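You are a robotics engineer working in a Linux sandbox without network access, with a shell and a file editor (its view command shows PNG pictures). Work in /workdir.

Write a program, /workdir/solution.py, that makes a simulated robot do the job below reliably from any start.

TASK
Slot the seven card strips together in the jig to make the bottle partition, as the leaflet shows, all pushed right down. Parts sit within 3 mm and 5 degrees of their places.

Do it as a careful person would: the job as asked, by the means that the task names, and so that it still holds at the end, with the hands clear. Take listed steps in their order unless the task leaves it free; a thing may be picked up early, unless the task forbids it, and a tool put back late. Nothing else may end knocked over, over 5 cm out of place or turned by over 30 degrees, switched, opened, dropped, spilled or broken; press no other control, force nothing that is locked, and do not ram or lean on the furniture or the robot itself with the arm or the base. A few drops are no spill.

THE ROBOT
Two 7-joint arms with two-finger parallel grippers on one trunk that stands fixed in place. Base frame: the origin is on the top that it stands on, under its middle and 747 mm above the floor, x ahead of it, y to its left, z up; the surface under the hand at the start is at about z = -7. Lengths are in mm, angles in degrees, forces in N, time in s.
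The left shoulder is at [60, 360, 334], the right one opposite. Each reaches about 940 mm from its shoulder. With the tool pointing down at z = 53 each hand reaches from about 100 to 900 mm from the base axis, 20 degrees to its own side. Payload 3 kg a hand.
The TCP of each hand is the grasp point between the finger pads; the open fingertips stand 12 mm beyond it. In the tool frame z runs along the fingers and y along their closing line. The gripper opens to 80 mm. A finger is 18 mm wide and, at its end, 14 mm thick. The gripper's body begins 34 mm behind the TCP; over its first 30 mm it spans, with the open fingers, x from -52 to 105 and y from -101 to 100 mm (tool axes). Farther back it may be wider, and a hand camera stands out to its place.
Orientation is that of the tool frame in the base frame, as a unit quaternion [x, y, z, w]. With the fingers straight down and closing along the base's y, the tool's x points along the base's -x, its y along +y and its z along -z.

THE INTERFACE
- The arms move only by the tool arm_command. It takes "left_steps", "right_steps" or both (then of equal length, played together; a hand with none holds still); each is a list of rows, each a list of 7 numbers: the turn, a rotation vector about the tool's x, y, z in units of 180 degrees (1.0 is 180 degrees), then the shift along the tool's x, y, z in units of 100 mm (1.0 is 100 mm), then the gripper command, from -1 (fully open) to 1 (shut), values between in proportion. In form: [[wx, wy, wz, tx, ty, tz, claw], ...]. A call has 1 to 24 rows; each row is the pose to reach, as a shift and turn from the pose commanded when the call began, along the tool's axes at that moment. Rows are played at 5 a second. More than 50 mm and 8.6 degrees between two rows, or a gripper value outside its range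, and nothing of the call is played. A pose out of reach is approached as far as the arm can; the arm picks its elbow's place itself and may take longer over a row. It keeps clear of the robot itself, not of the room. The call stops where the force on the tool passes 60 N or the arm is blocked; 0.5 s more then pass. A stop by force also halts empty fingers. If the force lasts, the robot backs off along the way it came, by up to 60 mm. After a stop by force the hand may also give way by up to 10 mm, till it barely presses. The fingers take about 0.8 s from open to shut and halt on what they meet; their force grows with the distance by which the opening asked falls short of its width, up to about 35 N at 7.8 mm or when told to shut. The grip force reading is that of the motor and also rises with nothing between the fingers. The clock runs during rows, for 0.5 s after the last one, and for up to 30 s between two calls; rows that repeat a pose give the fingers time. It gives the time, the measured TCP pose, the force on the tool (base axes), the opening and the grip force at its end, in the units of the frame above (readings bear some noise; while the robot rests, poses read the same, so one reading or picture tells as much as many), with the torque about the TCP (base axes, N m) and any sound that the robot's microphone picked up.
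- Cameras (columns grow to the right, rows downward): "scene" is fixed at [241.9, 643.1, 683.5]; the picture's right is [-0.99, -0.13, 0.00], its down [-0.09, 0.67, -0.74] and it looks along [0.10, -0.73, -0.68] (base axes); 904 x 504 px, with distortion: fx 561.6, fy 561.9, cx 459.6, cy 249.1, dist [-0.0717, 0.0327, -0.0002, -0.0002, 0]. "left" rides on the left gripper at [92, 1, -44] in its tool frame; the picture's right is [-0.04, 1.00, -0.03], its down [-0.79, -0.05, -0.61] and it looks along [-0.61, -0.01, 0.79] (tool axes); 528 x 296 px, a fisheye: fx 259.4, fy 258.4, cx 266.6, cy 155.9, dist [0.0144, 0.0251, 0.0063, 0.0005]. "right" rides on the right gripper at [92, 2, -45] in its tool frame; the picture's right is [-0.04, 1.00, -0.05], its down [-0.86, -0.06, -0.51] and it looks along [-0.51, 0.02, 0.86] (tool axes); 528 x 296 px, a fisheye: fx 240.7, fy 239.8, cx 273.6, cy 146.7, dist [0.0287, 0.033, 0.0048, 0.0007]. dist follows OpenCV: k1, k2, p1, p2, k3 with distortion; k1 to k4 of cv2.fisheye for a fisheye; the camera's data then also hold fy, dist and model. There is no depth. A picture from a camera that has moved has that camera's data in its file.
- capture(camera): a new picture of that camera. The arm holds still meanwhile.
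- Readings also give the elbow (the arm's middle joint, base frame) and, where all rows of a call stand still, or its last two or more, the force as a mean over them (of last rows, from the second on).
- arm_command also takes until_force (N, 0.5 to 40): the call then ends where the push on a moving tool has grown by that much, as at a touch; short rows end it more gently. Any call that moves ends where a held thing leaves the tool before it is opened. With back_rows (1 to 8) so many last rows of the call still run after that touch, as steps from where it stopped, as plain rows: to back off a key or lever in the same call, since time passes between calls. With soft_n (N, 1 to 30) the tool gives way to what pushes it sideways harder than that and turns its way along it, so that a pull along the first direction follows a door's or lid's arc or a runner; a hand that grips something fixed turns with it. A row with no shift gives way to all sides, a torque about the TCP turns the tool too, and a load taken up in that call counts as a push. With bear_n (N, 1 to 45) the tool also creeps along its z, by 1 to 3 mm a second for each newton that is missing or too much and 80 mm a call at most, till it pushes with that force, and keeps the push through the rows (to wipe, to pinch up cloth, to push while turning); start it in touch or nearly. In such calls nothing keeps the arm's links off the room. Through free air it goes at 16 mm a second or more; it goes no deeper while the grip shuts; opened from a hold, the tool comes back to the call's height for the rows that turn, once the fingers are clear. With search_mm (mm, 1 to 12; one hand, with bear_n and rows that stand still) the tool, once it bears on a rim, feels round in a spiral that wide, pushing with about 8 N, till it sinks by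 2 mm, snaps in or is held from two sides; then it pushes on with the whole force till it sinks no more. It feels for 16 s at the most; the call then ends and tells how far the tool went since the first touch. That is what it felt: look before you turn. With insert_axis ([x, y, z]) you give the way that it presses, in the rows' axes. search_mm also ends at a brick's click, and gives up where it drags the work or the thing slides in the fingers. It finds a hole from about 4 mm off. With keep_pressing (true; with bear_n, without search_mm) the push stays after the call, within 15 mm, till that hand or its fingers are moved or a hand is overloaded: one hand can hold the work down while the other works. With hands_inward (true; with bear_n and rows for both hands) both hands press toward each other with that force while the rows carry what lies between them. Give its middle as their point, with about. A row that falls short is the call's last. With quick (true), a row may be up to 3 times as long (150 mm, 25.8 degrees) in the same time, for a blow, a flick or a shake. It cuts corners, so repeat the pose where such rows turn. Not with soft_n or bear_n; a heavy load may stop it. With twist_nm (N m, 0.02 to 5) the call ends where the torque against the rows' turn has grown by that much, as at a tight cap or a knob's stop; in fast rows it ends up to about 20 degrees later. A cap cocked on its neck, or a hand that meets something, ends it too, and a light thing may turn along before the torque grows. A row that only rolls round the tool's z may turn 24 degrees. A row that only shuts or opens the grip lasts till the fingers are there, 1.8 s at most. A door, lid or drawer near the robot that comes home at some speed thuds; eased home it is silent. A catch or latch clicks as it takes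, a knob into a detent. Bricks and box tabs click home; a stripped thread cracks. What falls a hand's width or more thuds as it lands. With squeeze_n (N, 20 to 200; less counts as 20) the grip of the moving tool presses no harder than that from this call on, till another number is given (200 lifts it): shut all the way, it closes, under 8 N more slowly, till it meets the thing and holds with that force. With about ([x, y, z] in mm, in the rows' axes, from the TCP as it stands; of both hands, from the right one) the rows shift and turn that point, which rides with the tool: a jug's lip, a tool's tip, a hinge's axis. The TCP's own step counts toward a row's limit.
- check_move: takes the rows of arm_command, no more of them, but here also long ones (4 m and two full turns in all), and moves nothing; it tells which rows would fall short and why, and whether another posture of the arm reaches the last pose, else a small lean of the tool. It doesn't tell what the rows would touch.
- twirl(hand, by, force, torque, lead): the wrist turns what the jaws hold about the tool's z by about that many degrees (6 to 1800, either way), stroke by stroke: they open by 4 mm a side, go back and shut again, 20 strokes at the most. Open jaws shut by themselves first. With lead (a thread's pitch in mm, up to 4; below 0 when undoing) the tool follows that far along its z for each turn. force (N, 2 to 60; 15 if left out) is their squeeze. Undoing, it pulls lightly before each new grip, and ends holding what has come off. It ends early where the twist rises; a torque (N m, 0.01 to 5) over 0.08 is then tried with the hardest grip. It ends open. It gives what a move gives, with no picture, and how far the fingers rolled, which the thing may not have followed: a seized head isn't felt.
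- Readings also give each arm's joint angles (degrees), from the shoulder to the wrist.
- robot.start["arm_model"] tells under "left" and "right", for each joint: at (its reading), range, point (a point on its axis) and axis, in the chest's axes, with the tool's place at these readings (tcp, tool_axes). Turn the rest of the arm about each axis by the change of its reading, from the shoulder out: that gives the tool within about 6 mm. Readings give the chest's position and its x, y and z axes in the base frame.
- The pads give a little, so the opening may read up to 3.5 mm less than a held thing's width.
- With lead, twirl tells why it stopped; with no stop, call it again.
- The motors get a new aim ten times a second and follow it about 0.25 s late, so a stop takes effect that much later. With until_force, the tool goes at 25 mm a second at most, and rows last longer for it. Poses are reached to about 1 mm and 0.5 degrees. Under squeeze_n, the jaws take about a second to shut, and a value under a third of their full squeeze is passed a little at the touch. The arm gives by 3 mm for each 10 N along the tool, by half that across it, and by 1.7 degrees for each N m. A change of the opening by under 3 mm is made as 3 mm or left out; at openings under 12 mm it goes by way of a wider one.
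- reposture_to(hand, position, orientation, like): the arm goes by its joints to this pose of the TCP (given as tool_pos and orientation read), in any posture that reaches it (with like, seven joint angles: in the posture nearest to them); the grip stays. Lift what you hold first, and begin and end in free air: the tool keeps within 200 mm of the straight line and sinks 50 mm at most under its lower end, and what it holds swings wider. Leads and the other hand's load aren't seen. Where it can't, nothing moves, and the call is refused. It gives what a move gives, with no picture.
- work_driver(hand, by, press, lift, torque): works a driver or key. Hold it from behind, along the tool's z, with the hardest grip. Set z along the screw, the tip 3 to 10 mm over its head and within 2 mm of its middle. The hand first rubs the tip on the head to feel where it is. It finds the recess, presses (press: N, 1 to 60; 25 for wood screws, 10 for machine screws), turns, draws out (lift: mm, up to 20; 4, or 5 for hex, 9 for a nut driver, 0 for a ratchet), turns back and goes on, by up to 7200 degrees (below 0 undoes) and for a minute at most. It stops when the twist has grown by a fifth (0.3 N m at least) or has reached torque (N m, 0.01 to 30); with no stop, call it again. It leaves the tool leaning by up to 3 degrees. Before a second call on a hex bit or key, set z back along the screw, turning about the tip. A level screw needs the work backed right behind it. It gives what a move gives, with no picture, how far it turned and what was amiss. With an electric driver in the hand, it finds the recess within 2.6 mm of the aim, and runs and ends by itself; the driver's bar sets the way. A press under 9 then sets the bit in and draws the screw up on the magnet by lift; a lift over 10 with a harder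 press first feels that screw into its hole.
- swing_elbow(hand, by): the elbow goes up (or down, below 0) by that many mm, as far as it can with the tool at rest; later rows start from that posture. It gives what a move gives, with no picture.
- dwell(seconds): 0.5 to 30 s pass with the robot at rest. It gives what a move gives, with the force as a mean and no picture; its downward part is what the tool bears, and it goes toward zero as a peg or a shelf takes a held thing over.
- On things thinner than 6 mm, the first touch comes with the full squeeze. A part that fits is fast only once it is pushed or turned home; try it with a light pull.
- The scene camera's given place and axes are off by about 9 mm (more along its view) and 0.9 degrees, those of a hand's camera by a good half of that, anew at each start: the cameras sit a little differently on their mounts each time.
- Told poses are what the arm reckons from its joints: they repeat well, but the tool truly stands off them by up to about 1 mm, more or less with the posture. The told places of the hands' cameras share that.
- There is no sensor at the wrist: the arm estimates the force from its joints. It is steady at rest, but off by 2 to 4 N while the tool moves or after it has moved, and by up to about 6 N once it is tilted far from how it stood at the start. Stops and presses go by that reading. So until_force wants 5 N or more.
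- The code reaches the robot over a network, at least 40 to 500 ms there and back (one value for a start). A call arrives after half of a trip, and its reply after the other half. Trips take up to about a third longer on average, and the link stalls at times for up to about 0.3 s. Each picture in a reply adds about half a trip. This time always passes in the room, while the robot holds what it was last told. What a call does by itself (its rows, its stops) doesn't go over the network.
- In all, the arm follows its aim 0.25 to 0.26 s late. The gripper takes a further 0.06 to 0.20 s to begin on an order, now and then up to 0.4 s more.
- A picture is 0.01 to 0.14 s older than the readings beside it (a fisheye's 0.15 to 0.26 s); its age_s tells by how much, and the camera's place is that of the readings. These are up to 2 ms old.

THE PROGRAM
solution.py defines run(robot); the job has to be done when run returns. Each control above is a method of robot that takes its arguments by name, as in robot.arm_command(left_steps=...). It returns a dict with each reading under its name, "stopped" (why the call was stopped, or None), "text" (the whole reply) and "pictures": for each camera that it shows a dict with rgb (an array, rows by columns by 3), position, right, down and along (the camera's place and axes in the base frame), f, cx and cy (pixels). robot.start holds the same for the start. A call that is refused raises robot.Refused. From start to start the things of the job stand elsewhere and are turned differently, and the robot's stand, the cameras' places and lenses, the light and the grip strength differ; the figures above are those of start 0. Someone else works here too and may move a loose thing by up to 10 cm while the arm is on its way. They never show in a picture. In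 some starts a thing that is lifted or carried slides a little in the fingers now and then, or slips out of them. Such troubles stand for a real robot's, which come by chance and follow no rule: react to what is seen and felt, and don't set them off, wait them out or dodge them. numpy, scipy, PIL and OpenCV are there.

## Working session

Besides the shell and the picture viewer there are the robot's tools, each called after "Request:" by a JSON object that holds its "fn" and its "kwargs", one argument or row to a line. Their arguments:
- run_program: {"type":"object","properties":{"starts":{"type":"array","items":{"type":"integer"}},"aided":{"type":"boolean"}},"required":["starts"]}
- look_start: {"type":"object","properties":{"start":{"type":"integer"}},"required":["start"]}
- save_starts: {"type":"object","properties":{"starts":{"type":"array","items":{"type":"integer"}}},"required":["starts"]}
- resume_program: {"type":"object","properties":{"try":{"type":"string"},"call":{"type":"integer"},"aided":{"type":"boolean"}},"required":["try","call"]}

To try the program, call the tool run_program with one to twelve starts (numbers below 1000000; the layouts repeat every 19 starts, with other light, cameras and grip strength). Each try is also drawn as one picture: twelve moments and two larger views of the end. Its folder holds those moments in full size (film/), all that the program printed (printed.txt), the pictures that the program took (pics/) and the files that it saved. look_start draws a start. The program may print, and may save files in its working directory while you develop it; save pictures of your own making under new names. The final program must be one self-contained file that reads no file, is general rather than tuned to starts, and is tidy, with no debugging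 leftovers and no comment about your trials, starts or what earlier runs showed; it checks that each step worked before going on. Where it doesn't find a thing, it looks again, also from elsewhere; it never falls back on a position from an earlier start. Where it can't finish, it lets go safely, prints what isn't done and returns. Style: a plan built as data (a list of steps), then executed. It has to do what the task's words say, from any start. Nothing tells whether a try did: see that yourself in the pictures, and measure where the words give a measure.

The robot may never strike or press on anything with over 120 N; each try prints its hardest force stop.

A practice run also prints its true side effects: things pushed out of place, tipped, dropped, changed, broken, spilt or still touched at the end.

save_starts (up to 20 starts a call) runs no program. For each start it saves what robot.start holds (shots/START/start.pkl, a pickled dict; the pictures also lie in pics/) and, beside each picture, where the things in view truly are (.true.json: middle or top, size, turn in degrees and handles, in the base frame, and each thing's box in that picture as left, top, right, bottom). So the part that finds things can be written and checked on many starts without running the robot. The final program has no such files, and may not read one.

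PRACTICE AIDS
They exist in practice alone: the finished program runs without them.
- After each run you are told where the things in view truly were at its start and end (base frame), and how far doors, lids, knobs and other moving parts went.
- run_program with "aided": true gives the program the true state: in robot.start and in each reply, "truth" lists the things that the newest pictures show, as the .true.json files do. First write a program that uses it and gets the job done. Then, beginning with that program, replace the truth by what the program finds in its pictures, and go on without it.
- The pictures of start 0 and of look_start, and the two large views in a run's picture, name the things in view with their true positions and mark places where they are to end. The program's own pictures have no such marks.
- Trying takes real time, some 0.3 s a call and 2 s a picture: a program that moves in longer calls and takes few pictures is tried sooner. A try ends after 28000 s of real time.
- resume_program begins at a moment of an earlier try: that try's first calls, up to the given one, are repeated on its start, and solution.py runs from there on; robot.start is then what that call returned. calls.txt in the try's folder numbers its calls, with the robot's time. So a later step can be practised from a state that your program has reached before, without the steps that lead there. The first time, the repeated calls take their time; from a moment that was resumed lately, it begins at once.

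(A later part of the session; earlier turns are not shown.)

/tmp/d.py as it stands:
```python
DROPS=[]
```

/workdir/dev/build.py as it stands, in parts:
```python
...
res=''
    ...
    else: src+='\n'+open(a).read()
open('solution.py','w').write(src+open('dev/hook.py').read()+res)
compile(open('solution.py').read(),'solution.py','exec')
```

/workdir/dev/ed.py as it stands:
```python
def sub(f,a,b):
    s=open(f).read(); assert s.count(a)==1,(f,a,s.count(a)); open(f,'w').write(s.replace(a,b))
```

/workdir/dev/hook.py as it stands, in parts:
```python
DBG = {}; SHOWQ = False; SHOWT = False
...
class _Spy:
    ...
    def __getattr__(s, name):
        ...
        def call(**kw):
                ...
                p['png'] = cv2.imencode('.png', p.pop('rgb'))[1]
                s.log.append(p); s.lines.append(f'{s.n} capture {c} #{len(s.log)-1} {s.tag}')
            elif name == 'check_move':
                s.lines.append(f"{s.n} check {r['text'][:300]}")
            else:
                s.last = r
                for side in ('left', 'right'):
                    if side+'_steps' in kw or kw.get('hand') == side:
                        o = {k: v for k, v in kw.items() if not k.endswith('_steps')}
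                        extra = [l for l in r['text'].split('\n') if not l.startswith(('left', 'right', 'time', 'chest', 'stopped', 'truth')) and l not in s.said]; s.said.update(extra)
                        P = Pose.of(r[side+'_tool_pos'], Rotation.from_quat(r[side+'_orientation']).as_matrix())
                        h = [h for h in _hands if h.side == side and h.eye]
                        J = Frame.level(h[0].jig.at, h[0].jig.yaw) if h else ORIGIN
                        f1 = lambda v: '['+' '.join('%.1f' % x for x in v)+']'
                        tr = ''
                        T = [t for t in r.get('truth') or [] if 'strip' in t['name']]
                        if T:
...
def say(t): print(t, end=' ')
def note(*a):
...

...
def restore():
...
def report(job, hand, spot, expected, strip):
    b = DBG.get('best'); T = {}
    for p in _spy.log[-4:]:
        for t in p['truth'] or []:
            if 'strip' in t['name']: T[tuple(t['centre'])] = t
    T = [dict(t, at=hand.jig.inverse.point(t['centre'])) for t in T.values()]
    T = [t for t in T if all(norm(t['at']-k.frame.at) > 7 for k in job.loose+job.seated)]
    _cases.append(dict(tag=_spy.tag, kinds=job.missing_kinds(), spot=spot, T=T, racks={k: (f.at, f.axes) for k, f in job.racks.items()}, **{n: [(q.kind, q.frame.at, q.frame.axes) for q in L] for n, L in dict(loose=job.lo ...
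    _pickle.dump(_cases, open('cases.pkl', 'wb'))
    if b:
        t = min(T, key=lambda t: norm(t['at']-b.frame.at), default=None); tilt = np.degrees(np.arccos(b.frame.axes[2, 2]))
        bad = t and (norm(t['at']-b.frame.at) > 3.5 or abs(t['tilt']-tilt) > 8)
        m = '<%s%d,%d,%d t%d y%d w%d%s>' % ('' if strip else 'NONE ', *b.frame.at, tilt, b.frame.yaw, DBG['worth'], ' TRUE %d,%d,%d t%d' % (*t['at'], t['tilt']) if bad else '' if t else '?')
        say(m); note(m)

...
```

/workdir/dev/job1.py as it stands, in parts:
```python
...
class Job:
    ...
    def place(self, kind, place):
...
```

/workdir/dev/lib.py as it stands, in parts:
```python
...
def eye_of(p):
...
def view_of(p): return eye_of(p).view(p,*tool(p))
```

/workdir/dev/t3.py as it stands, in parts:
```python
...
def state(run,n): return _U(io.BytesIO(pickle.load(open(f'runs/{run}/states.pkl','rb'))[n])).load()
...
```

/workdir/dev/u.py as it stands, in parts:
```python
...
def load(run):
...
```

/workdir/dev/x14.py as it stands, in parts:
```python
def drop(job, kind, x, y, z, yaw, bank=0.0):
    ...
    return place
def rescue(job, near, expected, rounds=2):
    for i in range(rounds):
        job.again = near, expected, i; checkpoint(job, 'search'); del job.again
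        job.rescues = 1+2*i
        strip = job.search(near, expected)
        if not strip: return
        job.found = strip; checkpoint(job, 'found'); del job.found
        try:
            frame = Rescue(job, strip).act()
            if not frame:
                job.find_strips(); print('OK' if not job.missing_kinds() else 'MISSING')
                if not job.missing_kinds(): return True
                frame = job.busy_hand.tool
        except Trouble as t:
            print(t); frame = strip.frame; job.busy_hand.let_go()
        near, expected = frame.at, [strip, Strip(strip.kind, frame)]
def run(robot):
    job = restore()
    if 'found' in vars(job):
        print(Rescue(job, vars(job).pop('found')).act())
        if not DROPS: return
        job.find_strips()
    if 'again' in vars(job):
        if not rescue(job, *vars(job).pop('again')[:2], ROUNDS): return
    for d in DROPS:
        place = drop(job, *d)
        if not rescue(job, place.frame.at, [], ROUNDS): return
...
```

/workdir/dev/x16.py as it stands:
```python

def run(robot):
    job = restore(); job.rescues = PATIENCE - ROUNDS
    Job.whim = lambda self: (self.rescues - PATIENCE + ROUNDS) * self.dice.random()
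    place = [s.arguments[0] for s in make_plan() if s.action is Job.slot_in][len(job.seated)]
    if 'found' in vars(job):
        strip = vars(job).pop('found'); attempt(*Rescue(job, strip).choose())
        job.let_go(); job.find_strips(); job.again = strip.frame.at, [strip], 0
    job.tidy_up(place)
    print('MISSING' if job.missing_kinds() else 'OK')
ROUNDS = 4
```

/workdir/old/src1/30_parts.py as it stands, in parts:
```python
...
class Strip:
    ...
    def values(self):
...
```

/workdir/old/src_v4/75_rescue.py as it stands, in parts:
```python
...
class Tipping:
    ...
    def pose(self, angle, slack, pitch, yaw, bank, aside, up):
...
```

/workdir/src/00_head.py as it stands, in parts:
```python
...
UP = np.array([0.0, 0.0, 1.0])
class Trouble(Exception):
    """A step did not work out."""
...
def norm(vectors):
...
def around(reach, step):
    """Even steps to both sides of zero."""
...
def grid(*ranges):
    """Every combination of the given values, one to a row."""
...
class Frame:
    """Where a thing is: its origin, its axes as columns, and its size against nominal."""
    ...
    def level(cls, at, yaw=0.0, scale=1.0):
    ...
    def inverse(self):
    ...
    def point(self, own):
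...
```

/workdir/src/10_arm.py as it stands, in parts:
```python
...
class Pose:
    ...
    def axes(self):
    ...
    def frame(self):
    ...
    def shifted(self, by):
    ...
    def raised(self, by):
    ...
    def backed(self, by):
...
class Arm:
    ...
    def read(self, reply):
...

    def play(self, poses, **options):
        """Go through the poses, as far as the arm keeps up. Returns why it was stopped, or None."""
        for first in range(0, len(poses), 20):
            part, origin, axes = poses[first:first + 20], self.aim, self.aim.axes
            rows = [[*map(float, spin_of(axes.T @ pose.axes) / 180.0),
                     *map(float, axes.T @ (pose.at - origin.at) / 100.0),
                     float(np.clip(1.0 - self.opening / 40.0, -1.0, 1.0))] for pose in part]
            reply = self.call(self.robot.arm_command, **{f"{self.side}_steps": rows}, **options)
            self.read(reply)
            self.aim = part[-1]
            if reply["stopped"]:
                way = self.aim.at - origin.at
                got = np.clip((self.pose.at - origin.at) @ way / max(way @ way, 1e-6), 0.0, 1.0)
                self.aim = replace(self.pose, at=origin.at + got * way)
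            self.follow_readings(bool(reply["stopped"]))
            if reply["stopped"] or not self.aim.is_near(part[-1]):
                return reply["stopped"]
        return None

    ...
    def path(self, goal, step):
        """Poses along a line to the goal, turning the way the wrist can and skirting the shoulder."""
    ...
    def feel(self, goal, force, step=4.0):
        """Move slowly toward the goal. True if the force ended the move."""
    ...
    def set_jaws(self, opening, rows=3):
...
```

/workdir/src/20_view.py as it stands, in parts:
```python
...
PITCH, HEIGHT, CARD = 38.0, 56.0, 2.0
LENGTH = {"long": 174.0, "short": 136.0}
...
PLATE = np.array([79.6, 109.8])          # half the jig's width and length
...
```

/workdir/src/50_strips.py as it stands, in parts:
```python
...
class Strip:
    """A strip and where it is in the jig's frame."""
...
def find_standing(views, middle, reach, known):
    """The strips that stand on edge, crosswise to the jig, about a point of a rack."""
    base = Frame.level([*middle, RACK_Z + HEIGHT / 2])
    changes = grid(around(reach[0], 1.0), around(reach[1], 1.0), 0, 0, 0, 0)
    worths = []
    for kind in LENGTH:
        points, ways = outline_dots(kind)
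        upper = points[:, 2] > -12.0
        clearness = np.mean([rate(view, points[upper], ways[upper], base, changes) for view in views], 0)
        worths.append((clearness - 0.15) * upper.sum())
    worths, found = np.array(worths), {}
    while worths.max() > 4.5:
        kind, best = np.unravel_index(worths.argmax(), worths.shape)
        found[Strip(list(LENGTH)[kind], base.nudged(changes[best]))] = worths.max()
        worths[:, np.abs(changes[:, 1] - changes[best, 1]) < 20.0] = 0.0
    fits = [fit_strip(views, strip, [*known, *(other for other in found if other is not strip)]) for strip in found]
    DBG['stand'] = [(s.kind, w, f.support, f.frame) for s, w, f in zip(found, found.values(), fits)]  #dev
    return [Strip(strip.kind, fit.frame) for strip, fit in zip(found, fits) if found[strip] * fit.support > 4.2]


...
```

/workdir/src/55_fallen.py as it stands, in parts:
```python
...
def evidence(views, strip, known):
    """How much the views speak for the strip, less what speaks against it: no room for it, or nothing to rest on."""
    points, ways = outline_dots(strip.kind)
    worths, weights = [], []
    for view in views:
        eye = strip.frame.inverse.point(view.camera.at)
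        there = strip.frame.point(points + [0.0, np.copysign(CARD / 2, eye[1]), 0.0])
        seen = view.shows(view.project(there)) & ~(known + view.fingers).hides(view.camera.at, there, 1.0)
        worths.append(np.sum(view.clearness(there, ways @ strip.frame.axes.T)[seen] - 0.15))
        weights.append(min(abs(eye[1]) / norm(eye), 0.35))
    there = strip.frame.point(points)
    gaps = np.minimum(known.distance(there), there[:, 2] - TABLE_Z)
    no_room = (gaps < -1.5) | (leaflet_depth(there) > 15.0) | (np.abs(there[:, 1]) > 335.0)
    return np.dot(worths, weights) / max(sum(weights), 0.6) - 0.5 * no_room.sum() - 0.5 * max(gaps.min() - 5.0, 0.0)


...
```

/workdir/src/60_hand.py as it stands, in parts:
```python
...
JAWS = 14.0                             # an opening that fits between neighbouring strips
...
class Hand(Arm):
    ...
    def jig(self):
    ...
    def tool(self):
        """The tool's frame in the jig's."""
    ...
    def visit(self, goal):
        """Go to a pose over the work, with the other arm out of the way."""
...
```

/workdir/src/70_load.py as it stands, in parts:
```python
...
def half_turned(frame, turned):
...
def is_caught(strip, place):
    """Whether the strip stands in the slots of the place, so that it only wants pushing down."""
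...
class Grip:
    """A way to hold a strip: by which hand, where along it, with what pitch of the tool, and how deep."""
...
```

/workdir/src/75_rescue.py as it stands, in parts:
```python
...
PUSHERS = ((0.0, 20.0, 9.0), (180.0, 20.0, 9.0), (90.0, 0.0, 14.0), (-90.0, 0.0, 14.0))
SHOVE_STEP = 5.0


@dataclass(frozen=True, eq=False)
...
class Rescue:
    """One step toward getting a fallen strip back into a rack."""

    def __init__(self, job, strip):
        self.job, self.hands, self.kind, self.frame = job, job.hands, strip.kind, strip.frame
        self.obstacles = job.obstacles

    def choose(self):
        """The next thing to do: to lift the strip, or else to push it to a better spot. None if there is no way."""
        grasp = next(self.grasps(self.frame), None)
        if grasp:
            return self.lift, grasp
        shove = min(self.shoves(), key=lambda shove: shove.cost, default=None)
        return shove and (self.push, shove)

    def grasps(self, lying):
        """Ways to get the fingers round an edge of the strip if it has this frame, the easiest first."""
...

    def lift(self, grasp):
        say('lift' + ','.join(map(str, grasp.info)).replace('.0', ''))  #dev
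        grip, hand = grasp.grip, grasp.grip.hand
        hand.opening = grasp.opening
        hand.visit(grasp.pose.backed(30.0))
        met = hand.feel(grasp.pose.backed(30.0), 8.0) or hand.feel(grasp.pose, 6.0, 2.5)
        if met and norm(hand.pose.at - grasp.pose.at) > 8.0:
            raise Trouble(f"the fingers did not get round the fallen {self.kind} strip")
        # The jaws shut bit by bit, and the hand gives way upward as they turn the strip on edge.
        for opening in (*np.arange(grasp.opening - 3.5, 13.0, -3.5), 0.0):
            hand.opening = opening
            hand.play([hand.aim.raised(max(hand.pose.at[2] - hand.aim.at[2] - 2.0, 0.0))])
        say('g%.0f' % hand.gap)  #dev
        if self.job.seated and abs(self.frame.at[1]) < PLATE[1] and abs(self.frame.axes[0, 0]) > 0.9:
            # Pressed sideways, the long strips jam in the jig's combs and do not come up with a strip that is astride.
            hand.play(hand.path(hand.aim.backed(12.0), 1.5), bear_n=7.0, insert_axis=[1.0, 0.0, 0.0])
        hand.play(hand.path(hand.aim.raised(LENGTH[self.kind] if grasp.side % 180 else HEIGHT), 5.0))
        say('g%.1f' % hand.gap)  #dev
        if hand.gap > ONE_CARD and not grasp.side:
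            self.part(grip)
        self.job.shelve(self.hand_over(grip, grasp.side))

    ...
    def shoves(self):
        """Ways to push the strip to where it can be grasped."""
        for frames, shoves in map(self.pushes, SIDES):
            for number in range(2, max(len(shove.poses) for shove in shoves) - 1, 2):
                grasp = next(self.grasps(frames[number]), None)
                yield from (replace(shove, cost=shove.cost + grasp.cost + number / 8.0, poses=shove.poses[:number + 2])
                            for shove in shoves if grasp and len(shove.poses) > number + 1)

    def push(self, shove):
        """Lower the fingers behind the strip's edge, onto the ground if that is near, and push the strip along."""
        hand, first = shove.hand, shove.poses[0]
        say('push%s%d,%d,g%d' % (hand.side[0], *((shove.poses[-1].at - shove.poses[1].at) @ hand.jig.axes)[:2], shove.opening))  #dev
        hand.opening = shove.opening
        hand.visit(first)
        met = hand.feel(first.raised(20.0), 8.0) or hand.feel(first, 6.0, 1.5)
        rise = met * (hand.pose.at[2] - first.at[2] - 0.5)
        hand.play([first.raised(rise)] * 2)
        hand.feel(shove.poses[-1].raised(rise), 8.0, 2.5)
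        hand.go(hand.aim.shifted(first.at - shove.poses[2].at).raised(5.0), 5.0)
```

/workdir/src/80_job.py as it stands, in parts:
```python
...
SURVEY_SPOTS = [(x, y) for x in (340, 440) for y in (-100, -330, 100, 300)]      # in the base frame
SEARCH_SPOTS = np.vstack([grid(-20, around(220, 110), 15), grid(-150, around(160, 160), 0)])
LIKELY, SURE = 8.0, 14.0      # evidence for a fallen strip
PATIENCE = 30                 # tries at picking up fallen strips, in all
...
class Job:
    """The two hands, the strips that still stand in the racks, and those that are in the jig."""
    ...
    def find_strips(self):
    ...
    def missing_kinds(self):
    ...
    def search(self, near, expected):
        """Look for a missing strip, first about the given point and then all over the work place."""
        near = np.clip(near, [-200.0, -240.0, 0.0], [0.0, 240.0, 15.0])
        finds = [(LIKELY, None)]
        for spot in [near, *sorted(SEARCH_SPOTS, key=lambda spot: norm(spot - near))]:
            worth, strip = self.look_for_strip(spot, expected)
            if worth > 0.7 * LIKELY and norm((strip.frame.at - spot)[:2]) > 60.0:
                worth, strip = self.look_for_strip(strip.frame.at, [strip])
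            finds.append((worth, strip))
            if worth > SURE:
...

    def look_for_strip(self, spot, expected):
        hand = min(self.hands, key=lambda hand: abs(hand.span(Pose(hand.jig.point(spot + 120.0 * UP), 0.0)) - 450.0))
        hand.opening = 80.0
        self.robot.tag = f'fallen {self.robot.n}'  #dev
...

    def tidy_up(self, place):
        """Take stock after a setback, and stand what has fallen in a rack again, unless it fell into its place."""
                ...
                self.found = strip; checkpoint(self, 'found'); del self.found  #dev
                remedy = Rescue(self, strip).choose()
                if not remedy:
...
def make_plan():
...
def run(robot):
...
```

```bash
cd /workdir && grep -m1 -A16 "CHECKPOINT.*found" runs/083_start169/trace.txt | sed 's/STOP  the force on the tool//' | cut -c1-150; cat dev/s1.py | head -30; cat dev/f2.py; cut -c1-300 runs/083_start159/printed.txt | head -4;  grep -o "NEWl[^N]*" runs/083_start159/trace.txt | tail -3
```

```text
   # CHECKPOINT 233 found
234 t440 arm l [22.9 6.5 110.9] h-0.2 p2.4 b-0.0 F[0.7 0.4 0.3] g12.4   
235 t441 arm l [23.1 6.4 110.9] h-0.4 p2.5 b-0.0 F[0.7 0.4 0.2] g12.4 until=8.0  
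236 t445 arm l [21.6 6.6 82.0] h-0.4 p2.5 b-0.0 F[0.2 1.3 -0.3] g12.4 until=6.0  
237 t446 arm l [21.7 6.1 82.1] h-0.4 p2.5 b-0.2 F[0.8 0.4 -0.1] g1.9   
238 t448 arm l [15.4 6.8 94.0] h-0.2 p2.0 b0.0 F[5.1 1.5 -2.9] g1.9 bear_=7.0 inser=[1.0, 0.0, 0.0]  
239 t451 arm l [14.7 6.9 150.5] h-0.4 p2.4 b-0.0 F[0.3 0.1 -0.8] g1.9   
240 t453 arm l [14.7 6.9 150.3] h-0.4 p2.5 b-0.0 F[0.2 0.2 -1.0] g1.9   
241 t455 arm l [17.9 168.9 144.8] h-0.0 p0.4 b0.1 F[0.2 0.3 0.0] g1.9   
242 t456 arm l [17.8 168.6 144.7] h-0.0 p0.4 b0.1 F[0.3 0.2 -0.3] g1.9   
243 t459 arm l [17.3 168.0 104.3] h-0.0 p-0.0 b0.1 F[0.1 1.6 0.4] g1.9 until=8.0  changed by as muc 
244 t462 arm l [17.6 168.0 103.7] h-0.0 p0.3 b0.0 F[-0.8 0.8 2.1] g1.9   
245 t463 arm l [18.1 167.7 103.2] h-0.2 p0.4 b-0.1 F[-0.1 0.6 0.7] g1.9 until=8.0  changed by as muc 
246 t465 arm l [17.5 167.9 103.2] h-0.2 p0.0 b-0.1 F[0.6 0.3 0.4] g13.9   
247 t466 arm l [34.4 71.1 151.1] h0.1 p26.3 b-0.1 F[0.7 2.3 1.2] g13.9   
248 t468 arm l [34.5 71.4 151.1] h0.1 p26.3 b-0.1 F[0.6 2.2 1.3] g13.9   
249 capture left #44 rack
exec(open('dev/t3.py').read())
from multiprocessing import Pool
cv2.setNumThreads(1)
def one(run):
    L=load(run); S=sorted(pickle.load(open(f'runs/{run}/states.pkl','rb')))
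    P=[p for p in L if p['tag'] in('rack','strip')]; out=[]; i=0
    while i<len(P)-1 and len(out)<int(sys.argv[1]):
        a,b=P[i:i+2]
        if a['tag']!=b['tag'] or a['side']!=b['side']: i+=1; continue
        i+=2; job=state(run,max(n for n in S if n<a['n'])); V=[view_of(a),view_of(b)]; y=(V[0].camera.at[1]+V[1].camera.at[1])/2
        DBG['stand']=[]
        if a['tag']=='rack': find_standing(V,(0,207*np.sign(y)),(100,80),job.seated)
        else:
            sl=min(job.slots,key=lambda s:abs(s.at[1]-y)); find_standing(V,sl.at[:2],(45,5),job.seated+[q for q in job.loose if abs(q.frame.at[1]-sl.at[1])>10])
        out.append(('R%d:'%a['n'] if a['tag']=='rack' else '')+','.join('%s%d/%d%s'%(k[0],w,100*s,'@%d,%d'%(*f.at[:2],) if s<.5 else '') for k,w,s,f in DBG['stand']))
    return run[:3]+run[9:]+' '+' '.join(out)
with Pool(4) as p:
    for r in p.imap(one,[r[5:] for g in sys.argv[2:] for r in sorted(glob.glob('runs/'+g))]): print(r)
exec(open('dev/lib.py').read())
import os
def cases(run):
    if not os.path.exists(f'runs/{run}/cases.pkl'): return
    L=load(run)
    for c in pickle.load(open(f'runs/{run}/cases.pkl','rb')):
        P=[p for p in L if p['tag']==c['tag'] and p['side']!='scene'][:6]
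        for n in ('loose','seated','expected'): c[n]=[Strip(k,Frame(a,x)) for k,a,x in c[n]]
        c['known']=sum((RACKS[k].placed(Frame(*f)) for k,f in c['racks'].items()),JIG+shapes_of(c['loose']+c['seated']))
        c['V']=[view_of(p) for p in P]; c['run']=run; c['yaw']=eye_of(P[0]).jig.yaw if P else 0
        yield c
if __name__=='__main__':
  ims=[]
  for c in cases(sys.argv[1]):
    if len(sys.argv)>2 and c['tag'].split()[1] not in sys.argv[2:]: continue
    t=time.time(); f=find_fallen(c['V'],c['kinds'],c['spot'],c['known'],c['expected']); t=time.time()-t; b=DBG['best']
    print(c['tag'],[(q['at'].round(),q['tilt']) for q in c['T']],bool(f),b and b.frame.at,np.round(DBG['guesses']),'%.0fs'%t)
    ims+=[lab(draw(v,STRIPS[b.kind],b.frame,c['known'],2,spacing=1)[:,150:-150],c['tag']) for v in c['V']]
  mont(ims,4,'v/m1.png',0.5)

D0 <0,31,15 t94 y-65 w34> liftl,-38,0,28,66,8,0 g12 g0.0 !ngers do not hold the long strip <28,46,17 t93 y-66 w31> liftr,85,0,22,64,12,180 g11 g0.9 hand !ngers do not hold the long strip <-10,-25,46 t166 y-90 w-2?> <49,-26,19 t134 y-88 w-2?> <-85,27,18 t2 y-90 w-1?> <28,-22,0 t89 y-90 w1?> <14,32,15
D1 <0,135,1 t116 y-179 w28?> liftr,0,0,12,52,12,180 g5 g0.9 hand <16,262,58 t84 y-101 w2?> <-11,-17,40 t162 y-91 w0?> <-14,311,15 t32 y0 w3?> <37,6,65 t146 y-90 w-3?> <-284,283,-10 t87 y8 w12?> <NONE -284,283,-10 t87 y8 w12?> <NONE -284,283,-10 t87 y8 w12?> <NONE -284,283,-10 t87 y8 w12?> <NONE -284
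D2 !no long strip stands in a rack <25,4,50 t157 y-90 w-4?> <34,-32,69 t33 y-89 w-4?> <129,-208,16 t179 y-81 w-1?> <44,239,-6 t92 y-87 w1?> <-86,55,36 t33 y-89 w-1?> <-214,-268,12 t31 y-172 w0?> <NONE -214,-268,12 t31 y-172 w0?> <13,-201,24 t65 y0 w0?> <-13,308,10 t40 y0 w3?> !no long strip stands i
NEWl[125.0 -193.2 42.1] y98 t162 until=8.0  
NEWl[124.8 -192.2 40.1] y98 t162 until=8.0 STOP  the force on the tool changed by as muc 
NEWl[124.1 -194.4 40.1] y98 t162   
```

```bash
cd /workdir && cat > dev/s2.py <<'EOF'
exec(open('dev/t3.py').read())
from multiprocessing import Pool
cv2.setNumThreads(1)
def one(run):
    L=load(run); S=sorted(pickle.load(open(f'runs/{run}/states.pkl','rb')))
    P=[p for p in L if p['tag']=='rack']; out=[]; i=0; n=0; last={}
    while i<len(P)-1:
        a,b=P[i:i+2]
        if a['side']!=b['side'] or b['n']-a['n']>6: i+=1; continue
        i+=2; V=[view_of(a),view_of(b)]; y=np.sign(V[0].camera.at[1]+V[1].camera.at[1]); J=eye_of(a).jig
        T={tuple(t['centre']):t for p in (a,b) for t in p['truth'] or [] if 'strip' in t['name']}
        T=[(t['name'][0],J.inverse.point(t['centre']),t['tilt']) for t in T.values()]
        T=[t for t in T if abs(t[1][1]-207*y)<85 and t[2]<9 and t[1][2]<28]
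        key=sorted((t[0],round(t[1][1]/10),t[2]) for t in T)
        if not T or (last.get(y)==key or max(t[2] for t in T)<3) and not (run=='083_start161'): continue
        last[y]=key
        job=state(run,max(n for n in S if n<a['n'])); F=find_standing(V,(0,207*y),(100,80),job.seated); n+=1
        for k,at,tl in T:
            if not any(s.kind[0]==k and norm(s.frame.at-at)<4 for s in F):
                out.append('%d:%s%d,%d t%d['%(a['n'],k,*at[:2],tl)+','.join('%s%d/%d@%d,%d'%(k[0],w,100*s,*f.at[:2]) for k,w,s,f in DBG['stand'] if abs(f.at[1]-at[1])<20)+']')
    return run[:3]+run[9:]+' n%d '%n+' '.join(out)
with Pool(2) as p:
    print(*p.imap(one,[r[5:] for g in sys.argv[1:] for r in sorted(glob.glob('runs/'+g))]),sep=' | ')
EOF
time OMP_NUM_THREADS=1 python3 dev/s2.py '083*' '078*' '082*'
```

```text
multiprocessing.pool.RemoteTraceback: 
"""
Traceback (most recent call last):
  File "/workdir/dev/s2.py", line 17, in one
    job=state(run,max(n for n in S if n<a['n'])); F=find_standing(V,(0,207*y),(100,80),job.seated); n+=1
                  ~~~^^^^^^^^^^^^^^^^^^^^^^^^^^
ValueError: max() iterable argument is empty
"""

The above exception was the direct cause of the following exception:

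Traceback (most recent call last):
  File "/workdir/dev/s2.py", line 23, in <module>
    print(*p.imap(one,[r[5:] for g in sys.argv[1:] for r in sorted(glob.glob('runs/'+g))]),sep=' | ')
    ~~~~~^^^^^^^^^^^^^^^^^^^^^^^^^^^^^^^^^^^^^^^^^^^^^^^^^^^^^^^^^^^^^^^^^^^^^^^^^^^^^^^^^^^^^^^^^^^^
ValueError: max() iterable argument is empty

real	0m14.815s
user	0m27.208s
sys	0m0.782s
```

```bash
cd /workdir && time OMP_NUM_THREADS=1 python3 dev/s2.py '083*' '078*'; OMP_NUM_THREADS=1 python3 dev/s1.py 2 '083*'
```

```text
083159 n2  | 083160 n1  | 083161 n12 212:s0,-158 t0[s7/57@0,-159] | 083162 n0  | 083163 n0  | 083164 n1  | 083165 n1  | 083166 n0  | 083167 n1  | 083168 n5 352:s0,-239 t6[l5/35@-26,-248] 454:s0,-273 t6[s6/56@0,-272] | 083169 n0  | 083170 n6  | 078143 n1  | 078144 n0  | 078145 n0  | 078146 n0  | 078147 n0  | 078148 n2  | 078149 n0  | 078150 n0  | 078151 n3  | 078154 n0  | 078157 n0  | 078158 n1 
083159 R65:s16/92,s14/89,s12/96,s10/94 R74:l28/86,l27/74,l26/73
083160 R65:l17/60,s15/55,s14/66,s11/66 R74:l29/78,l24/84,s15/88
083161 R68:l20/59,s16/69,s14/51,s9/61 R77:l27/71,l21/83,s16/91
083162 R66:l26/73,l23/59,s15/57,s12/74 R75:l26/75,s15/92,s9/88
083163 R69:s15/92,s14/82,s13/87,s10/94 R78:l24/85,l24/73,l24/87,s4/44@-1,150
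083164 R69:s18/93,s17/91,s17/93,s12/90 R78:l26/71,l25/85,l20/85
083165 R66:s15/87,s15/91,s15/87,s10/93 R75:l27/72,l25/75,l24/67
083166 R67:l24/75,l22/79,s16/89,s16/90 R76:l29/76,s15/86,s14/94
083167 R68:l25/80,l24/86,l20/82,s15/88 R77:s15/89,s15/90,s12/90
083168 R72:l24/67,s15/51,s14/59,s10/69 R81:l27/70,l27/85,s15/90
083169 R65:s16/80,s14/82,s12/80,s8/84 R74:l25/81,l25/76,l25/73
083170 R66:l22/70,l18/57,s14/69,l13/70 R75:s19/89,s15/83,s15/92
real	0m15.935s
user	0m29.385s
sys	0m0.869s
```

```bash
cd /workdir && cat > dev/s3.py <<'EOF'
exec(open('dev/t3.py').read())
from multiprocessing import Pool
cv2.setNumThreads(1)
def one(run):
    L=load(run); S=sorted(pickle.load(open(f'runs/{run}/states.pkl','rb')))
    P=[p for p in L if p['tag'] in('rack','strip')]; out=[]; i=0; last={}
    while i<len(P)-1:
        a,b=P[i:i+2]
        if a['side']!=b['side'] or b['n']-a['n']>6 or a['tag']!=b['tag']: i+=1; continue
        i+=2; V=[view_of(a),view_of(b)]; ym=(V[0].camera.at[1]+V[1].camera.at[1])/2; y=np.sign(ym); J=eye_of(a).jig
        T={tuple(t['centre']):t for p in (a,b) for t in p['truth'] or [] if 'strip' in t['name']}
        T=[(t['name'][0],J.inverse.point(t['centre']),t['tilt']) for t in T.values()]
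        key=sorted((t[0],round(t[1][1]/10),t[2]//3) for t in T if t[1][1]*y>100)
        if a['tag']=='rack':
            if last.get(y)==key: continue
            last[y]=key
        job=state(run,max(n for n in S if n<a['n'])); slots=state(run,S[-1]).slots; DBG['stand']=[]
        if a['tag']=='rack': find_standing(V,(0,207*y),(100,80),job.seated)
        else:
            sl=min(slots,key=lambda s:abs(s.at[1]-ym)); find_standing(V,sl.at[:2],(45,5),job.seated+[q for q in job.loose if abs(q.frame.at[1]-sl.at[1])>10])
        for k,w,s,f in DBG['stand']:
            if min(abs(f.at[1]-q.at[1]) for q in slots)<6:
                ok=any(k[0]==t[0] and norm(f.at-t[1])<5 for t in T)
                out.append((ok,round(w*s,1),a['tag'][0],run[9:],a['n']))
    return out
with Pool(2) as p: R=sum(p.map(one,[r[5:] for g in sys.argv[1:] for r in sorted(glob.glob('runs/'+g))]),[])
f=lambda r:'%.1f%s%s:%d'%r[1:]
print(len(R),'true',*map(f,sorted(r for r in R if r[0])[:14])); print('false',*map(f,sorted(r for r in R if not r[0] and r[1]<7)))
EOF
time OMP_NUM_THREADS=1 python3 dev/s3.py '083*' '078*'
```

```text
523 true 2.8r168:528 3.7r168:454 4.7r168:293 4.9r161:490 5.2r161:153 5.6r168:352 6.0r161:68 6.0r161:153 6.1r161:107 6.2r145:465 6.7r168:411 6.8r168:293 7.2r143:125 7.3r161:107
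false 0.7r169:737 0.9r160:579 1.0r143:479 1.0r157:96 1.1r169:159 1.2r146:498 1.2r149:228 1.2r149:342 1.3r169:1147 1.4r160:94 1.4r164:267 1.7r145:139 1.8r160:299 2.4r146:319 2.4r149:260 2.5r164:215 3.5r164:138
real	0m59.873s
user	1m49.071s
sys	0m1.386s
```

```bash
cd /workdir && python3 - <<'EOF'
exec(open('dev/ed.py').read())
sub('src/50_strips.py','fit.support > 4.2','fit.support > 3.6')
f='src/75_rescue.py'
sub(f,'''        # The jaws shut bit by bit, and the hand gives way upward as they turn the strip on edge.
        for opening in (*np.arange(grasp.opening - 3.5, 13.0, -3.5), 0.0):
            hand.opening = opening
            hand.play([hand.aim.raised(max(hand.pose.at[2] - hand.aim.at[2] - 2.0, 0.0))])
        say('g%.0f' % hand.gap)  #dev
        if self.job.seated and abs(self.frame.at[1]) < PLATE[1] and abs(self.frame.axes[0, 0]) > 0.9:
            # Pressed sideways, the long strips jam in the jig's combs and do not come up with a strip that is astride.
            hand.play(hand.path(hand.aim.backed(12.0), 1.5), bear_n=7.0, insert_axis=[1.0, 0.0, 0.0])
        hand.play(hand.path(hand.aim.raised(LENGTH[self.kind] if grasp.side % 180 else HEIGHT), 5.0))
''','''        # The jaws shut gently and bit by bit, and the hand gives way upward as they turn the strip on edge.
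        for opening in (*np.arange(grasp.opening - 3.5, 13.0, -3.5), 0.0):
            hand.opening = opening
            hand.play([hand.aim.raised(max(hand.pose.at[2] - hand.aim.at[2] - 2.0, 0.0))], squeeze_n=20.0)
        say('g%.0f' % hand.gap)  #dev

    def shift(self, grasp):
        """Slide a strip that is astride the long ones over to its place, as lifting it might pull them out."""
        self.seize(grasp)
        say('shift')  #dev
        hand, (_, along, rise) = grasp.grip.hand, self.place.frame.at + (HEIGHT / 2 + 2.0) * UP - self.frame.at
        for step in (max(rise, 0.0) * UP, along * hand.jig.axes[:, 1]):
            hand.feel(hand.aim.shifted(hand.jig.scale * step), 25.0, 1.0)
        hand.set_jaws(JAWS)

    def lift(self, grasp):
        self.seize(grasp)
        grip, hand = grasp.grip, grasp.grip.hand
        hand.play(hand.path(hand.aim.raised(LENGTH[self.kind] if grasp.side % 180 else HEIGHT), 5.0), squeeze_n=20.0)
''')
sub(f,'''    def lift(self, grasp):
        say('lift' + ','.join(map(str, grasp.info)).replace('.0', ''))  #dev
        grip, hand = grasp.grip, grasp.grip.hand
''','''    def seize(self, grasp):
        say('lift' + ','.join(map(str, grasp.info)).replace('.0', '') + '/%d' % grasp.cost)  #dev
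        hand = grasp.grip.hand
''')
sub('src/10_arm.py','''    def play(self, poses, **options):''','''    def play(self, poses, squeeze_n=200.0, **options):''')
sub('src/10_arm.py','''**{f"{self.side}_steps": rows}, **options)''','''**{f"{self.side}_steps": rows}, squeeze_n=squeeze_n, **options)''')
sub(f,'''        grasp = next(self.grasps(self.frame), None)
        if grasp:
            return self.lift, grasp
        shove = min(self.shoves(), key=lambda shove: shove.cost, default=None)
        return shove and (self.push, shove)
''','''        grasp = next(self.grasps(self.frame), None)
        remedies = [(self.shift if self.is_astride else self.lift, grasp)] if grasp else []
        if not grasp or grasp.cost > POOR_GRASP:
            remedies += [(self.push, shove) for shove in self.shoves()]
        return min(remedies, key=lambda remedy: remedy[1].cost, default=None)
''')
sub(f,'''    def __init__(self, job, strip):
        self.job, self.hands, self.kind, self.frame = job, job.hands, strip.kind, strip.frame
        self.obstacles = job.obstacles
''','''    def __init__(self, job, strip, place):
        self.job, self.hands, self.obstacles = job, job.hands, job.obstacles
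        self.kind, self.frame, self.place = strip.kind, strip.frame, place

    @property
    def is_astride(self):
        y = np.clip(self.frame.at[1], -LENGTH["long"] / 2, LENGTH["long"] / 2)
        return self.place.kind == "short" and is_caught(
            Strip(self.kind, self.frame), Strip("short", Frame.level([0.0, y, HEIGHT / 2])))
''')
sub(f,'''SHOVE_STEP = 5.0
''','''SHOVE_STEP = 5.0
POOR_GRASP = 12.0      # from this cost on, it may pay to push the strip to a better spot first
''')
sub(f,'''        hand.play([first.raised(rise)] * 2)
''','''        if rise > 9.0:
            raise Trouble(f"the fingers did not get behind the fallen {self.kind} strip")
        hand.play([first.raised(rise)] * 2)
''')
sub(f,'shove.cost + grasp.cost + number / 8.0','shove.cost + grasp.cost + 3.0 + number / 8.0')
f='src/80_job.py'
sub(f,'Rescue(self, strip).choose()','Rescue(self, strip, place).choose()')
sub(f,'SEARCH_SPOTS = np.vstack([grid(-20, around(220, 110), 15), grid(-150, around(160, 160), 0)])','SEARCH_SPOTS = grid(-20, around(220, 110), 15)')
s=open(f).read(); a=s.index('        near = np.clip(near, [-200'); b=s.index('            finds.append((worth, strip))')
s=s[:a]+'''        spots, finds = SEARCH_SPOTS + self.dice.uniform(-1.0, 1.0, 3) * [20.0, 35.0, 0.0], [(LIKELY, None)]
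        for spot in [near, *sorted(spots, key=lambda spot: norm(spot - near))]:
            worth, strip = self.look_for_strip(spot, expected)
            if worth > 0.7 * LIKELY and norm((strip.frame.at - spot)[:2]) > 60.0:
                worth, strip = self.look_for_strip(strip.frame.at, [strip])
'''+s[b:]; open(f,'w').write(s)
sub(f,'''    def look_for_strip(self, spot, expected):
''','''    def look_for_strip(self, spot, expected):
        spot = np.clip(spot, [-100.0, -260.0, 0.0], [0.0, 260.0, 15.0])
''')
sub('src/55_fallen.py','(np.abs(there[:, 1]) > 335.0)','(np.abs(there[:, :2]) > [170.0, 335.0]).any(1)')
sub('dev/x16.py','Rescue(job, strip)','Rescue(job, strip, place)')
sub('dev/hook.py',"o = {k: v for k, v in kw.items() if not k.endswith('_steps')}","o = {k: v for k, v in kw.items() if not k.endswith('_steps') and (k, v) != ('squeeze_n', 200.0)}")
sub('dev/hook.py',"        say(m); note(m)","        note(m); say(m) if DBG['worth'] > 8 else say('.')")
EOF
python3 dev/build.py dev/x16.py 083_start169:233
```

```text
(no output)
```

Request:
{"fn": "resume_program", "kwargs": {
  "try": "083_start169",
  "call": 233,
  "aided": true
}}

```text
start 169: the program ran to its end; ended at 828 s after 198 calls; force stops 0; side effects: none; picture: runs/084_start169/film.png
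truly, at the start (base frame, mm): 
truly, at the end (base frame, mm): long strip middle [293.0, 108.0, 42.0], turned 95.0 degrees; long strip middle [343.0, -50.0, 31.0], turned 99.0 degrees; long strip middle [378.0, -43.0, 31.0], turned -81.0 degrees; short strip middle [344.0, 119.0, 52.0], turned 10.0 degrees; short strip middle [372.0, -236.0, 27.0], turned 9.0 degrees; short strip middle [377.0, -267.0, 27.0], turned 9.0 degrees; short strip middle [382.0, -298.0, 27.0], turned 9.0 degrees; green swatch middle [371.0, 300.0, 13.0], turned -81.0 degrees; spine cloth roll middle [552.0, 261.0, 6.0], turned -83.0 degrees; blue swatch middle [338.0, 369.0, 13.0], turned -83.0 degrees; purple swatch middle [197.0, 279.0, 13.0], turned -95.0 degrees; leaflet middle [617.0, -22.0, 132.0], turned -82.0 degrees; cream swatch middle [186.0, 348.0, 13.0], turned -81.0 degrees; orange swatch middle [343.0, 451.0, 13.0], turned -87.0 degrees; leaflet middle [527.0, 567.0, 132.0], turned -81.0 degrees; red swatch middle [195.0, 426.0, 13.0], turned -81.0 degrees
liftl,19,0,0,-1,20,0/-5 g2 shift <3,8,69 t2 y3 w21?> liftl,19,0,0,0,20,0/-5 g2 shift <3,8,69 t2 y-174 w20?> liftr,19,0,0,0,20,0/-4 g2 g1.9 . <-27,157,42 t141 y-93 w12?> <-24,194,39 t141 y-94 w13 TRUE -25,176,39 t38> . <30,179,51 t37 y0 w19> <30,179,51 t37 y0 w19> For now the fingers cannot get at a fallen short strip.
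MISSING

END l-24,163,37/38 l1,0,26/3 l37,1,26/3 s28,166,47/37 s1,-189,22/0 s1,-220,22/0 s1,-252,22/0
real 303 cpu 60
```

```bash
cd /workdir && head -9 runs/084_start169/trace.txt | cut -c1-170; grep "CHECKPOINT.*found" runs/083_start170/trace.txt | head -4; grep "CHECKPOINT.*found" runs/083_start159/trace.txt | head -4
```

```text
234 t433 arm l [22.4 6.7 111.7] h-0.4 p2.5 b-0.2 F[0.6 1.1 -0.5] g12.4   
235 t434 arm l [22.6 6.7 111.8] h-0.5 p2.5 b-0.2 F[0.6 1.2 -0.5] g12.4 until=8.0  
236 t438 arm l [22.2 6.5 80.8] h-0.5 p2.5 b-0.2 F[0.5 -0.3 0.8] g12.4 until=6.0  
237 t440 arm l [22.3 6.5 81.9] h-0.4 p2.5 b-0.0 F[-0.4 -1.7 1.6] g1.9 squee=20.0  
238 t441 arm l [22.4 6.0 81.1] h-0.4 p2.5 b-0.2 F[-0.5 -1.2 2.6] g1.9 until=25.0  
239 t444 arm l [22.4 11.9 84.7] h-0.0 p2.7 b-1.6 F[-2.8 -16.2 3.1] g1.9 until=25.0  
240 t447 arm l [22.3 11.4 84.6] h0.1 p2.6 b-2.1 F[0.7 0.5 0.3] g13.9   
241 t448 arm l [22.0 17.6 101.7] h-0.4 p2.4 b-0.0 F[0.1 1.1 -1.5] g13.9   
242 t450 arm l [22.5 11.0 104.7] h0.2 p2.6 b-1.9 F[0.2 1.6 0.2] g13.9   
   # CHECKPOINT 123 found
   # CHECKPOINT 214 found
   # CHECKPOINT 279 found
   # CHECKPOINT 442 found
   # CHECKPOINT 121 found
   # CHECKPOINT 160 found
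   # CHECKPOINT 413 found
   # CHECKPOINT 988 found
```

```bash
cd /workdir && python3 - <<'EOF'
exec(open('dev/ed.py').read())
sub('src/75_rescue.py','''            hand.feel(hand.aim.shifted(hand.jig.scale * step), 25.0, 1.0)
''','''            hand.feel(hand.aim.shifted(hand.jig.scale * step), 25.0, 1.0)
        hand.play([replace(hand.aim, at=hand.pose.at)])
''')
s=open('dev/x14.py').read()
open('dev/x17.py','w').write(s[:s.index('def rescue')]+'''
def run(robot):
    job = restore()
    for d in DROPS:
        job.rescues = PATIENCE - 3; Job.whim = lambda self: (self.rescues - PATIENCE + 2) * self.dice.random()
        place = [s.arguments[0] for s in make_plan() if s.action is Job.slot_in][len(job.seated)]
        drop(job, *d); job.tidy_up(place); job.find_strips()
        print('MISSING' if job.missing_kinds() else 'OK', len(job.seated))
        if job.missing_kinds(): return
''')
EOF
grep "CHECKPOINT.*inner left short" runs/083_start163/trace.txt | head -1;  grep "CHECKPOINT.*inner left short" runs/083_start169/trace.txt | head -1; grep "CHECKPOINT.*inner left short" runs/083_start165/trace.txt | head -1
```

```text
   # CHECKPOINT 391 slot in the inner left short strip
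   # CHECKPOINT 192 slot in the inner left short strip
   # CHECKPOINT 156 slot in the inner left short strip
```

```bash
cd /workdir && echo "DROPS=[('short',0,2,80,0),('short',1,-36,85,0),('short',0,38,85,0)]" > /tmp/d.py && python3 dev/build.py dev/x17.py /tmp/d.py 083_start165:156
```

```text
(no output)
```

Request:
{"fn": "resume_program", "kwargs": {
  "try": "083_start165",
  "call": 156,
  "aided": true
}}

```text
start 165: the program ran to its end; ended at 658 s after 186 calls; force stops 0; side effects: none; picture: runs/085_start165/film.png
truly, at the start (base frame, mm): 
truly, at the end (base frame, mm): 
<3,2,75 t2 y0 w24> liftr,19,0,0,0,20,0/-4 g2 g2.0 . <-15,-143,58 t129 y-81 w10?> . . . <31,-168,54 t134 y158 w8 TRUE 32,-167,55 t47> <32,-167,55 t46 y158 w15?> For now the fingers cannot get at a fallen short strip.
MISSING 3
real 275 cpu 53
```

```bash
cd /workdir && grep -A3 "squee=20" runs/085_start165/trace.txt | cut -c1-130 | head -30
```

```text
195 t367 arm r [22.1 2.2 88.4] h-0.4 p2.8 b0.2 F[-0.8 -0.8 0.8] g2.0 squee=20.0  
196 t370 arm r [21.9 2.0 143.8] h-0.4 p2.8 b0.2 F[0.0 -0.2 -1.5] g2.0 squee=20.0  
197 t371 arm r [22.1 2.3 144.7] h-0.4 p2.8 b0.2 F[0.0 0.0 -1.8] g1.8   
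198 t373 arm r [17.2 -157.8 144.5] h0.2 p0.0 b0.2 F[0.2 0.9 -0.3] g1.8   
199 t374 arm r [18.0 -158.4 144.6] h0.2 p0.0 b0.3 F[0.5 1.2 -0.4] g1.8   
```

```bash
cd /workdir && cat > dev/x18.py <<'EOF'

def show(hand):
    T = [t for t in hand.robot._r.capture(camera=hand.side).get('truth') or [] if 'strip' in t['name']]
    P = [(t, hand.jig.inverse.point(t['centre'])) for t in T]
    print(hand.tool.at.round(), (hand.force @ hand.jig.axes).round(), hand.gap, *['%s%d,%d,%d/%d' % (t['name'][0], *p.round(), t['tilt']) for t, p in P if abs(p[1]) < 100])
def run(robot):
    job = restore(); s = job.found; hand = job.hands[0]
    frame = half_turned(s.frame, abs(s.frame.yaw) > 90)
    pose = Grip(hand, 'short', 19.0, 0.0, 26.0).pose(frame)
    hand.opening = JAWS; hand.visit(pose.raised(50)); hand.feel(pose, 8.0); hand.set_jaws(0.0); show(hand)
    if V == 1:
        for k in range(7):
            hand.play(hand.path(hand.aim.shifted(3*hand.jig.axes[:, 1]), 1.0)); show(hand)
            if norm(hand.force) > 35: break
    else:
        for k in range(6):
            hand.play(hand.path(hand.aim.shifted(-2.5*hand.jig.axes[:, 0]), 1.0))
            if norm(hand.force) > 13: break
        show(hand)
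        for k in range(6):
            hand.play(hand.path(hand.aim.raised(5), 1.0)); show(hand)
EOF
echo "V=1" > /tmp/d.py;  python3 dev/build.py dev/x18.py /tmp/d.py 083_start169:233
```

```text
(no output)
```

Request:
{"fn": "resume_program", "kwargs": {
  "try": "083_start169",
  "call": 233,
  "aided": true
}}

```text
start 169: the program ran to its end; ended at 453 s after 19 calls; force stops 0; side effects: part short is still touched; picture: runs/086_start169/film.png
truly, at the start (base frame, mm): 
truly, at the end (base frame, mm): 
[23.  6. 70.] [-1.  2. -0.] 1.9
[23.  8. 71.] [-1. -6.  3.] 1.9
[23.  9. 73.] [  0. -11.   3.] 1.9
[23. 10. 74.] [  0. -14.   5.] 1.9
[23. 13. 74.] [ -1. -17.   5.] 1.9
[23. 16. 74.] [ -0. -16.   4.] 1.9
[23. 20. 73.] [ -2. -14.   2.] 1.9
[23. 24. 73.] [ -1. -16.   2.] 1.9
real 35 cpu 0
```

```bash
cd /workdir && echo "V=2" > /tmp/d.py;  python3 dev/build.py dev/x18.py /tmp/d.py 083_start169:233
```

```text
(no output)
```

Request:
{"fn": "resume_program", "kwargs": {
  "try": "083_start169",
  "call": 233,
  "aided": true
}}

```text
start 169: the program ran to its end; ended at 461 s after 23 calls; force stops 0; side effects: part short is still touched; picture: runs/087_start169/film.png
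truly, at the start (base frame, mm): 
truly, at the end (base frame, mm): 
[23.  6. 70.] [-1.  2. -0.] 1.9
[17.  7. 74.] [15.  3.  7.] 1.9
[17.  7. 77.] [18. -0. -0.] 1.9
[15.  8. 79.] [16. -3. -9.] 1.9
[ 9.  8. 86.] [1. 1. 2.] 1.9
[ 9.  7. 91.] [ 1.  2. -1.] 1.9
[ 9.  7. 97.] [1. 3. 0.] 1.9
[  9.   7. 102.] [-0.  0. -0.] 1.9
real 46 cpu 0
```

```bash
cd /workdir && python3 - <<'EOF'
exec(open('dev/ed.py').read())
f='src/75_rescue.py'
s=open(f).read(); a=s.index("        self.seize(grasp)\n        say('shift')"); b=s.index('    def lift(self')
s=s[:a]+'''        self.seize(replace(grasp, pose=grasp.pose.backed(-18.0)))
        say('shift')  #dev
        hand = grasp.grip.hand
        goal = hand.tool.at[1] + self.place.frame.at[1] - self.frame.at[1]
        for _ in range(30):
            rest = np.clip(goal - hand.tool.point([0.0, 0.0, 25.0])[1], -5.0, 5.0)
            if abs(rest) < 1.0 or norm(hand.force) > 30.0:
                break
            hand.play(hand.path(hand.aim.shifted(rest * hand.jig.axes[:, 1]), 1.0))
        hand.play([replace(hand.aim, at=hand.pose.at)])
        hand.set_jaws(JAWS)

'''+s[b:]
a=s.index("        y = np.clip(self.frame.at[1]"); b=s.index('    def choose(self')
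s=s[:a]+'''        (x, y, _), (along, _, upright) = np.abs(self.frame.at), np.diag(self.frame.axes)
        return self.kind == self.place.kind == "short" and x < 6.0 and y < 87.0 and min(abs(along), upright) > 0.97

'''+s[b:]
open(f,'w').write(s)
EOF
echo "DROPS=[('short',0,2,80,0),('short',1,-36,85,0),('short',0,40,85,0)]" > /tmp/d.py && python3 dev/build.py dev/x17.py /tmp/d.py 083_start165:156
```

```text
(no output)
```

Request:
{"fn": "resume_program", "kwargs": {
  "try": "083_start165",
  "call": 156,
  "aided": true
}}

```text
start 165: the program ran to its end; ended at 359 s after 36 calls; force stops 0; side effects: none; picture: runs/088_start165/film.png
truly, at the start (base frame, mm): 
truly, at the end (base frame, mm): 
<2,2,59 t4 y0 w19> ^^^^^^
  File "solution.py", line 1406, in attempt
    action(*arguments)
    ~~~~~~^^^^^^^^^^^^
  File "solution.py", line 1275, in shift
    self.seize(replace(grasp, pose=grasp.pose.backed(-18.0)))
    ~~~~~~~~~~^^^^^^^^^^^^^^^^^^^^^^^^^^^^^^^^^^^^^^^^^^^^^^^
  File "solution.py", line 1260, in seize
    say('lift' + ','.join(map(str, grasp.info)).replace('.0', '') + '/%d' % grasp.cost)  #dev
                                   ^^^^^^^^^^
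AttributeError: 'Grasp' object has no attribute 'info'

real 54 cpu 10
```

```bash
cd /workdir && sed -i "s/map(str, grasp.info)/map(str, getattr(grasp, 'info', ()))/" src/75_rescue.py && python3 dev/build.py dev/x17.py /tmp/d.py 083_start165:156
```

```text
(no output)
```

Request:
{"fn": "resume_program", "kwargs": {
  "try": "083_start165",
  "call": 156,
  "aided": true
}}

```text
start 165: the program ran to its end; ended at 846 s after 279 calls; force stops 0; side effects: none; picture: runs/089_start165/film.png
truly, at the start (base frame, mm): 
truly, at the end (base frame, mm): 
<2,2,59 t3 y0 w18> lift/-4 g2 shift <2,18,59 t2 y0 w18> p3.3>1.1,0.4,0.6 OK 4
<2,-36,78 t2 y-179 w21> lift/-4 Setback: the fingers did not get round the fallen short strip.
<1,-36,59 t6 y-4 w18> lift/-4 g2 shift <1,-21,57 t2 y-4 w16> p26.4>23.7,23.0>0.4,0.7 OK 5
place); job.find_strips()
    ~~~~^^^^^^^^^
  File "solution.py", line 1692, in drop
    hand.go(load.drawn(90.0), 15.0); home = load.grip.pose(target.nudged([0, 0, 0, bank*np.cos(np.radians(target.yaw-yaw)), 0, 0], -28*UP))
    ~~~~~~~^^^^^^^^^^^^^^^^^^^^^^^^
  File "solution.py", line 273, in go
    raise Trouble(f"the {self.side} arm was stopped: {stopped.split('): ')[-1]}")
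<run_path>.Trouble: the left arm was stopped: the held thing left the tool; the commanded pose is now the measured one

real 475 cpu 53
```

```bash
cd /workdir && grep -A7 "CHECKPOINT.*found" runs/089_start165/trace.txt | sed 's/STOP  the force on the tool//' | cut -c1-140 | sed -n 9,28p
```

```text
--
   # CHECKPOINT 312 found
313 t600 arm r [20.9 -33.7 105.9] h-0.1 p2.3 b-0.0 F[-0.4 -0.3 1.6] g12.5   
314 t600 arm r [21.5 -33.7 104.4] h-0.0 p2.3 b-0.0 F[0.5 -0.9 2.7] g12.5 until=8.0  
315 t603 arm r [20.7 -33.7 90.8] h-0.0 p2.0 b0.1 F[1.1 -0.1 0.8] g12.5 until=6.0  changed by as muc 
316 t604 arm r [20.1 -34.5 104.5] h-0.0 p2.1 b0.1 F[1.3 0.4 -1.1] g12.5   
317 t606 arm r [37.3 -63.6 158.8] h0.3 p23.6 b0.1 F[-0.0 -0.6 -1.1] g12.5   
318 t607 arm r [37.3 -63.5 158.6] h0.3 p23.6 b0.1 F[-0.1 -0.7 -1.1] g12.5   
319 capture right #32 rack
--
   # CHECKPOINT 346 found
347 t664 arm r [21.1 -36.9 105.4] h-5.0 p3.9 b0.2 F[0.0 0.8 -0.3] g13.9   
348 t666 arm r [21.4 -37.1 83.8] h-4.8 p4.0 b0.0 F[0.9 0.7 0.5] g13.9 until=8.0  
349 t670 arm r [19.6 -36.7 54.1] h-4.8 p4.0 b0.0 F[0.0 -0.9 -0.3] g13.9 until=6.0  
350 t672 arm r [19.4 -36.4 54.0] h-4.8 p3.9 b0.1 F[-0.7 -0.3 -0.2] g2.0 squee=20.0  
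351 t674 arm r [19.1 -32.2 54.2] h-4.9 p3.9 b-0.1 F[0.3 -3.4 0.3] g1.8   
352 t676 arm r [19.0 -27.2 54.1] h-4.7 p3.9 b-0.1 F[-0.2 -4.2 -0.8] g1.8   
353 t678 arm r [19.0 -22.0 54.1] h-4.7 p3.9 b-0.1 F[-0.3 -4.1 -1.0] g1.8   
```

```bash
cd /workdir && python3 - <<'EOF'
exec(open('dev/ed.py').read())
f='src/75_rescue.py'
sub(f,'self.seize(replace(grasp, pose=grasp.pose.backed(-18.0)))','self.seize(grasp, deeper=18.0)')
sub(f,'def seize(self, grasp):\n','def seize(self, grasp, deeper=0.0):\n')
sub(f,'''        hand = grasp.grip.hand
        hand.opening = grasp.opening
        hand.visit(grasp.pose.backed(30.0))
        met = hand.feel(grasp.pose.backed(30.0), 8.0) or hand.feel(grasp.pose, 6.0, 2.5)
        if met and norm(hand.pose.at - grasp.pose.at) > 8.0:
''','''        hand, near, goal = grasp.grip.hand, grasp.pose.backed(30.0), grasp.pose.backed(-deeper)
        hand.opening = grasp.opening
        hand.visit(near.raised(20.0))
        met = hand.feel(near, 8.0) or hand.feel(goal, 6.0, 2.5)
        if met and norm(hand.pose.at - goal.at) > 8.0 + deeper:
''')
EOF
python3 dev/build.py dev/x16.py 083_start170:279
```

```text
(no output)
```

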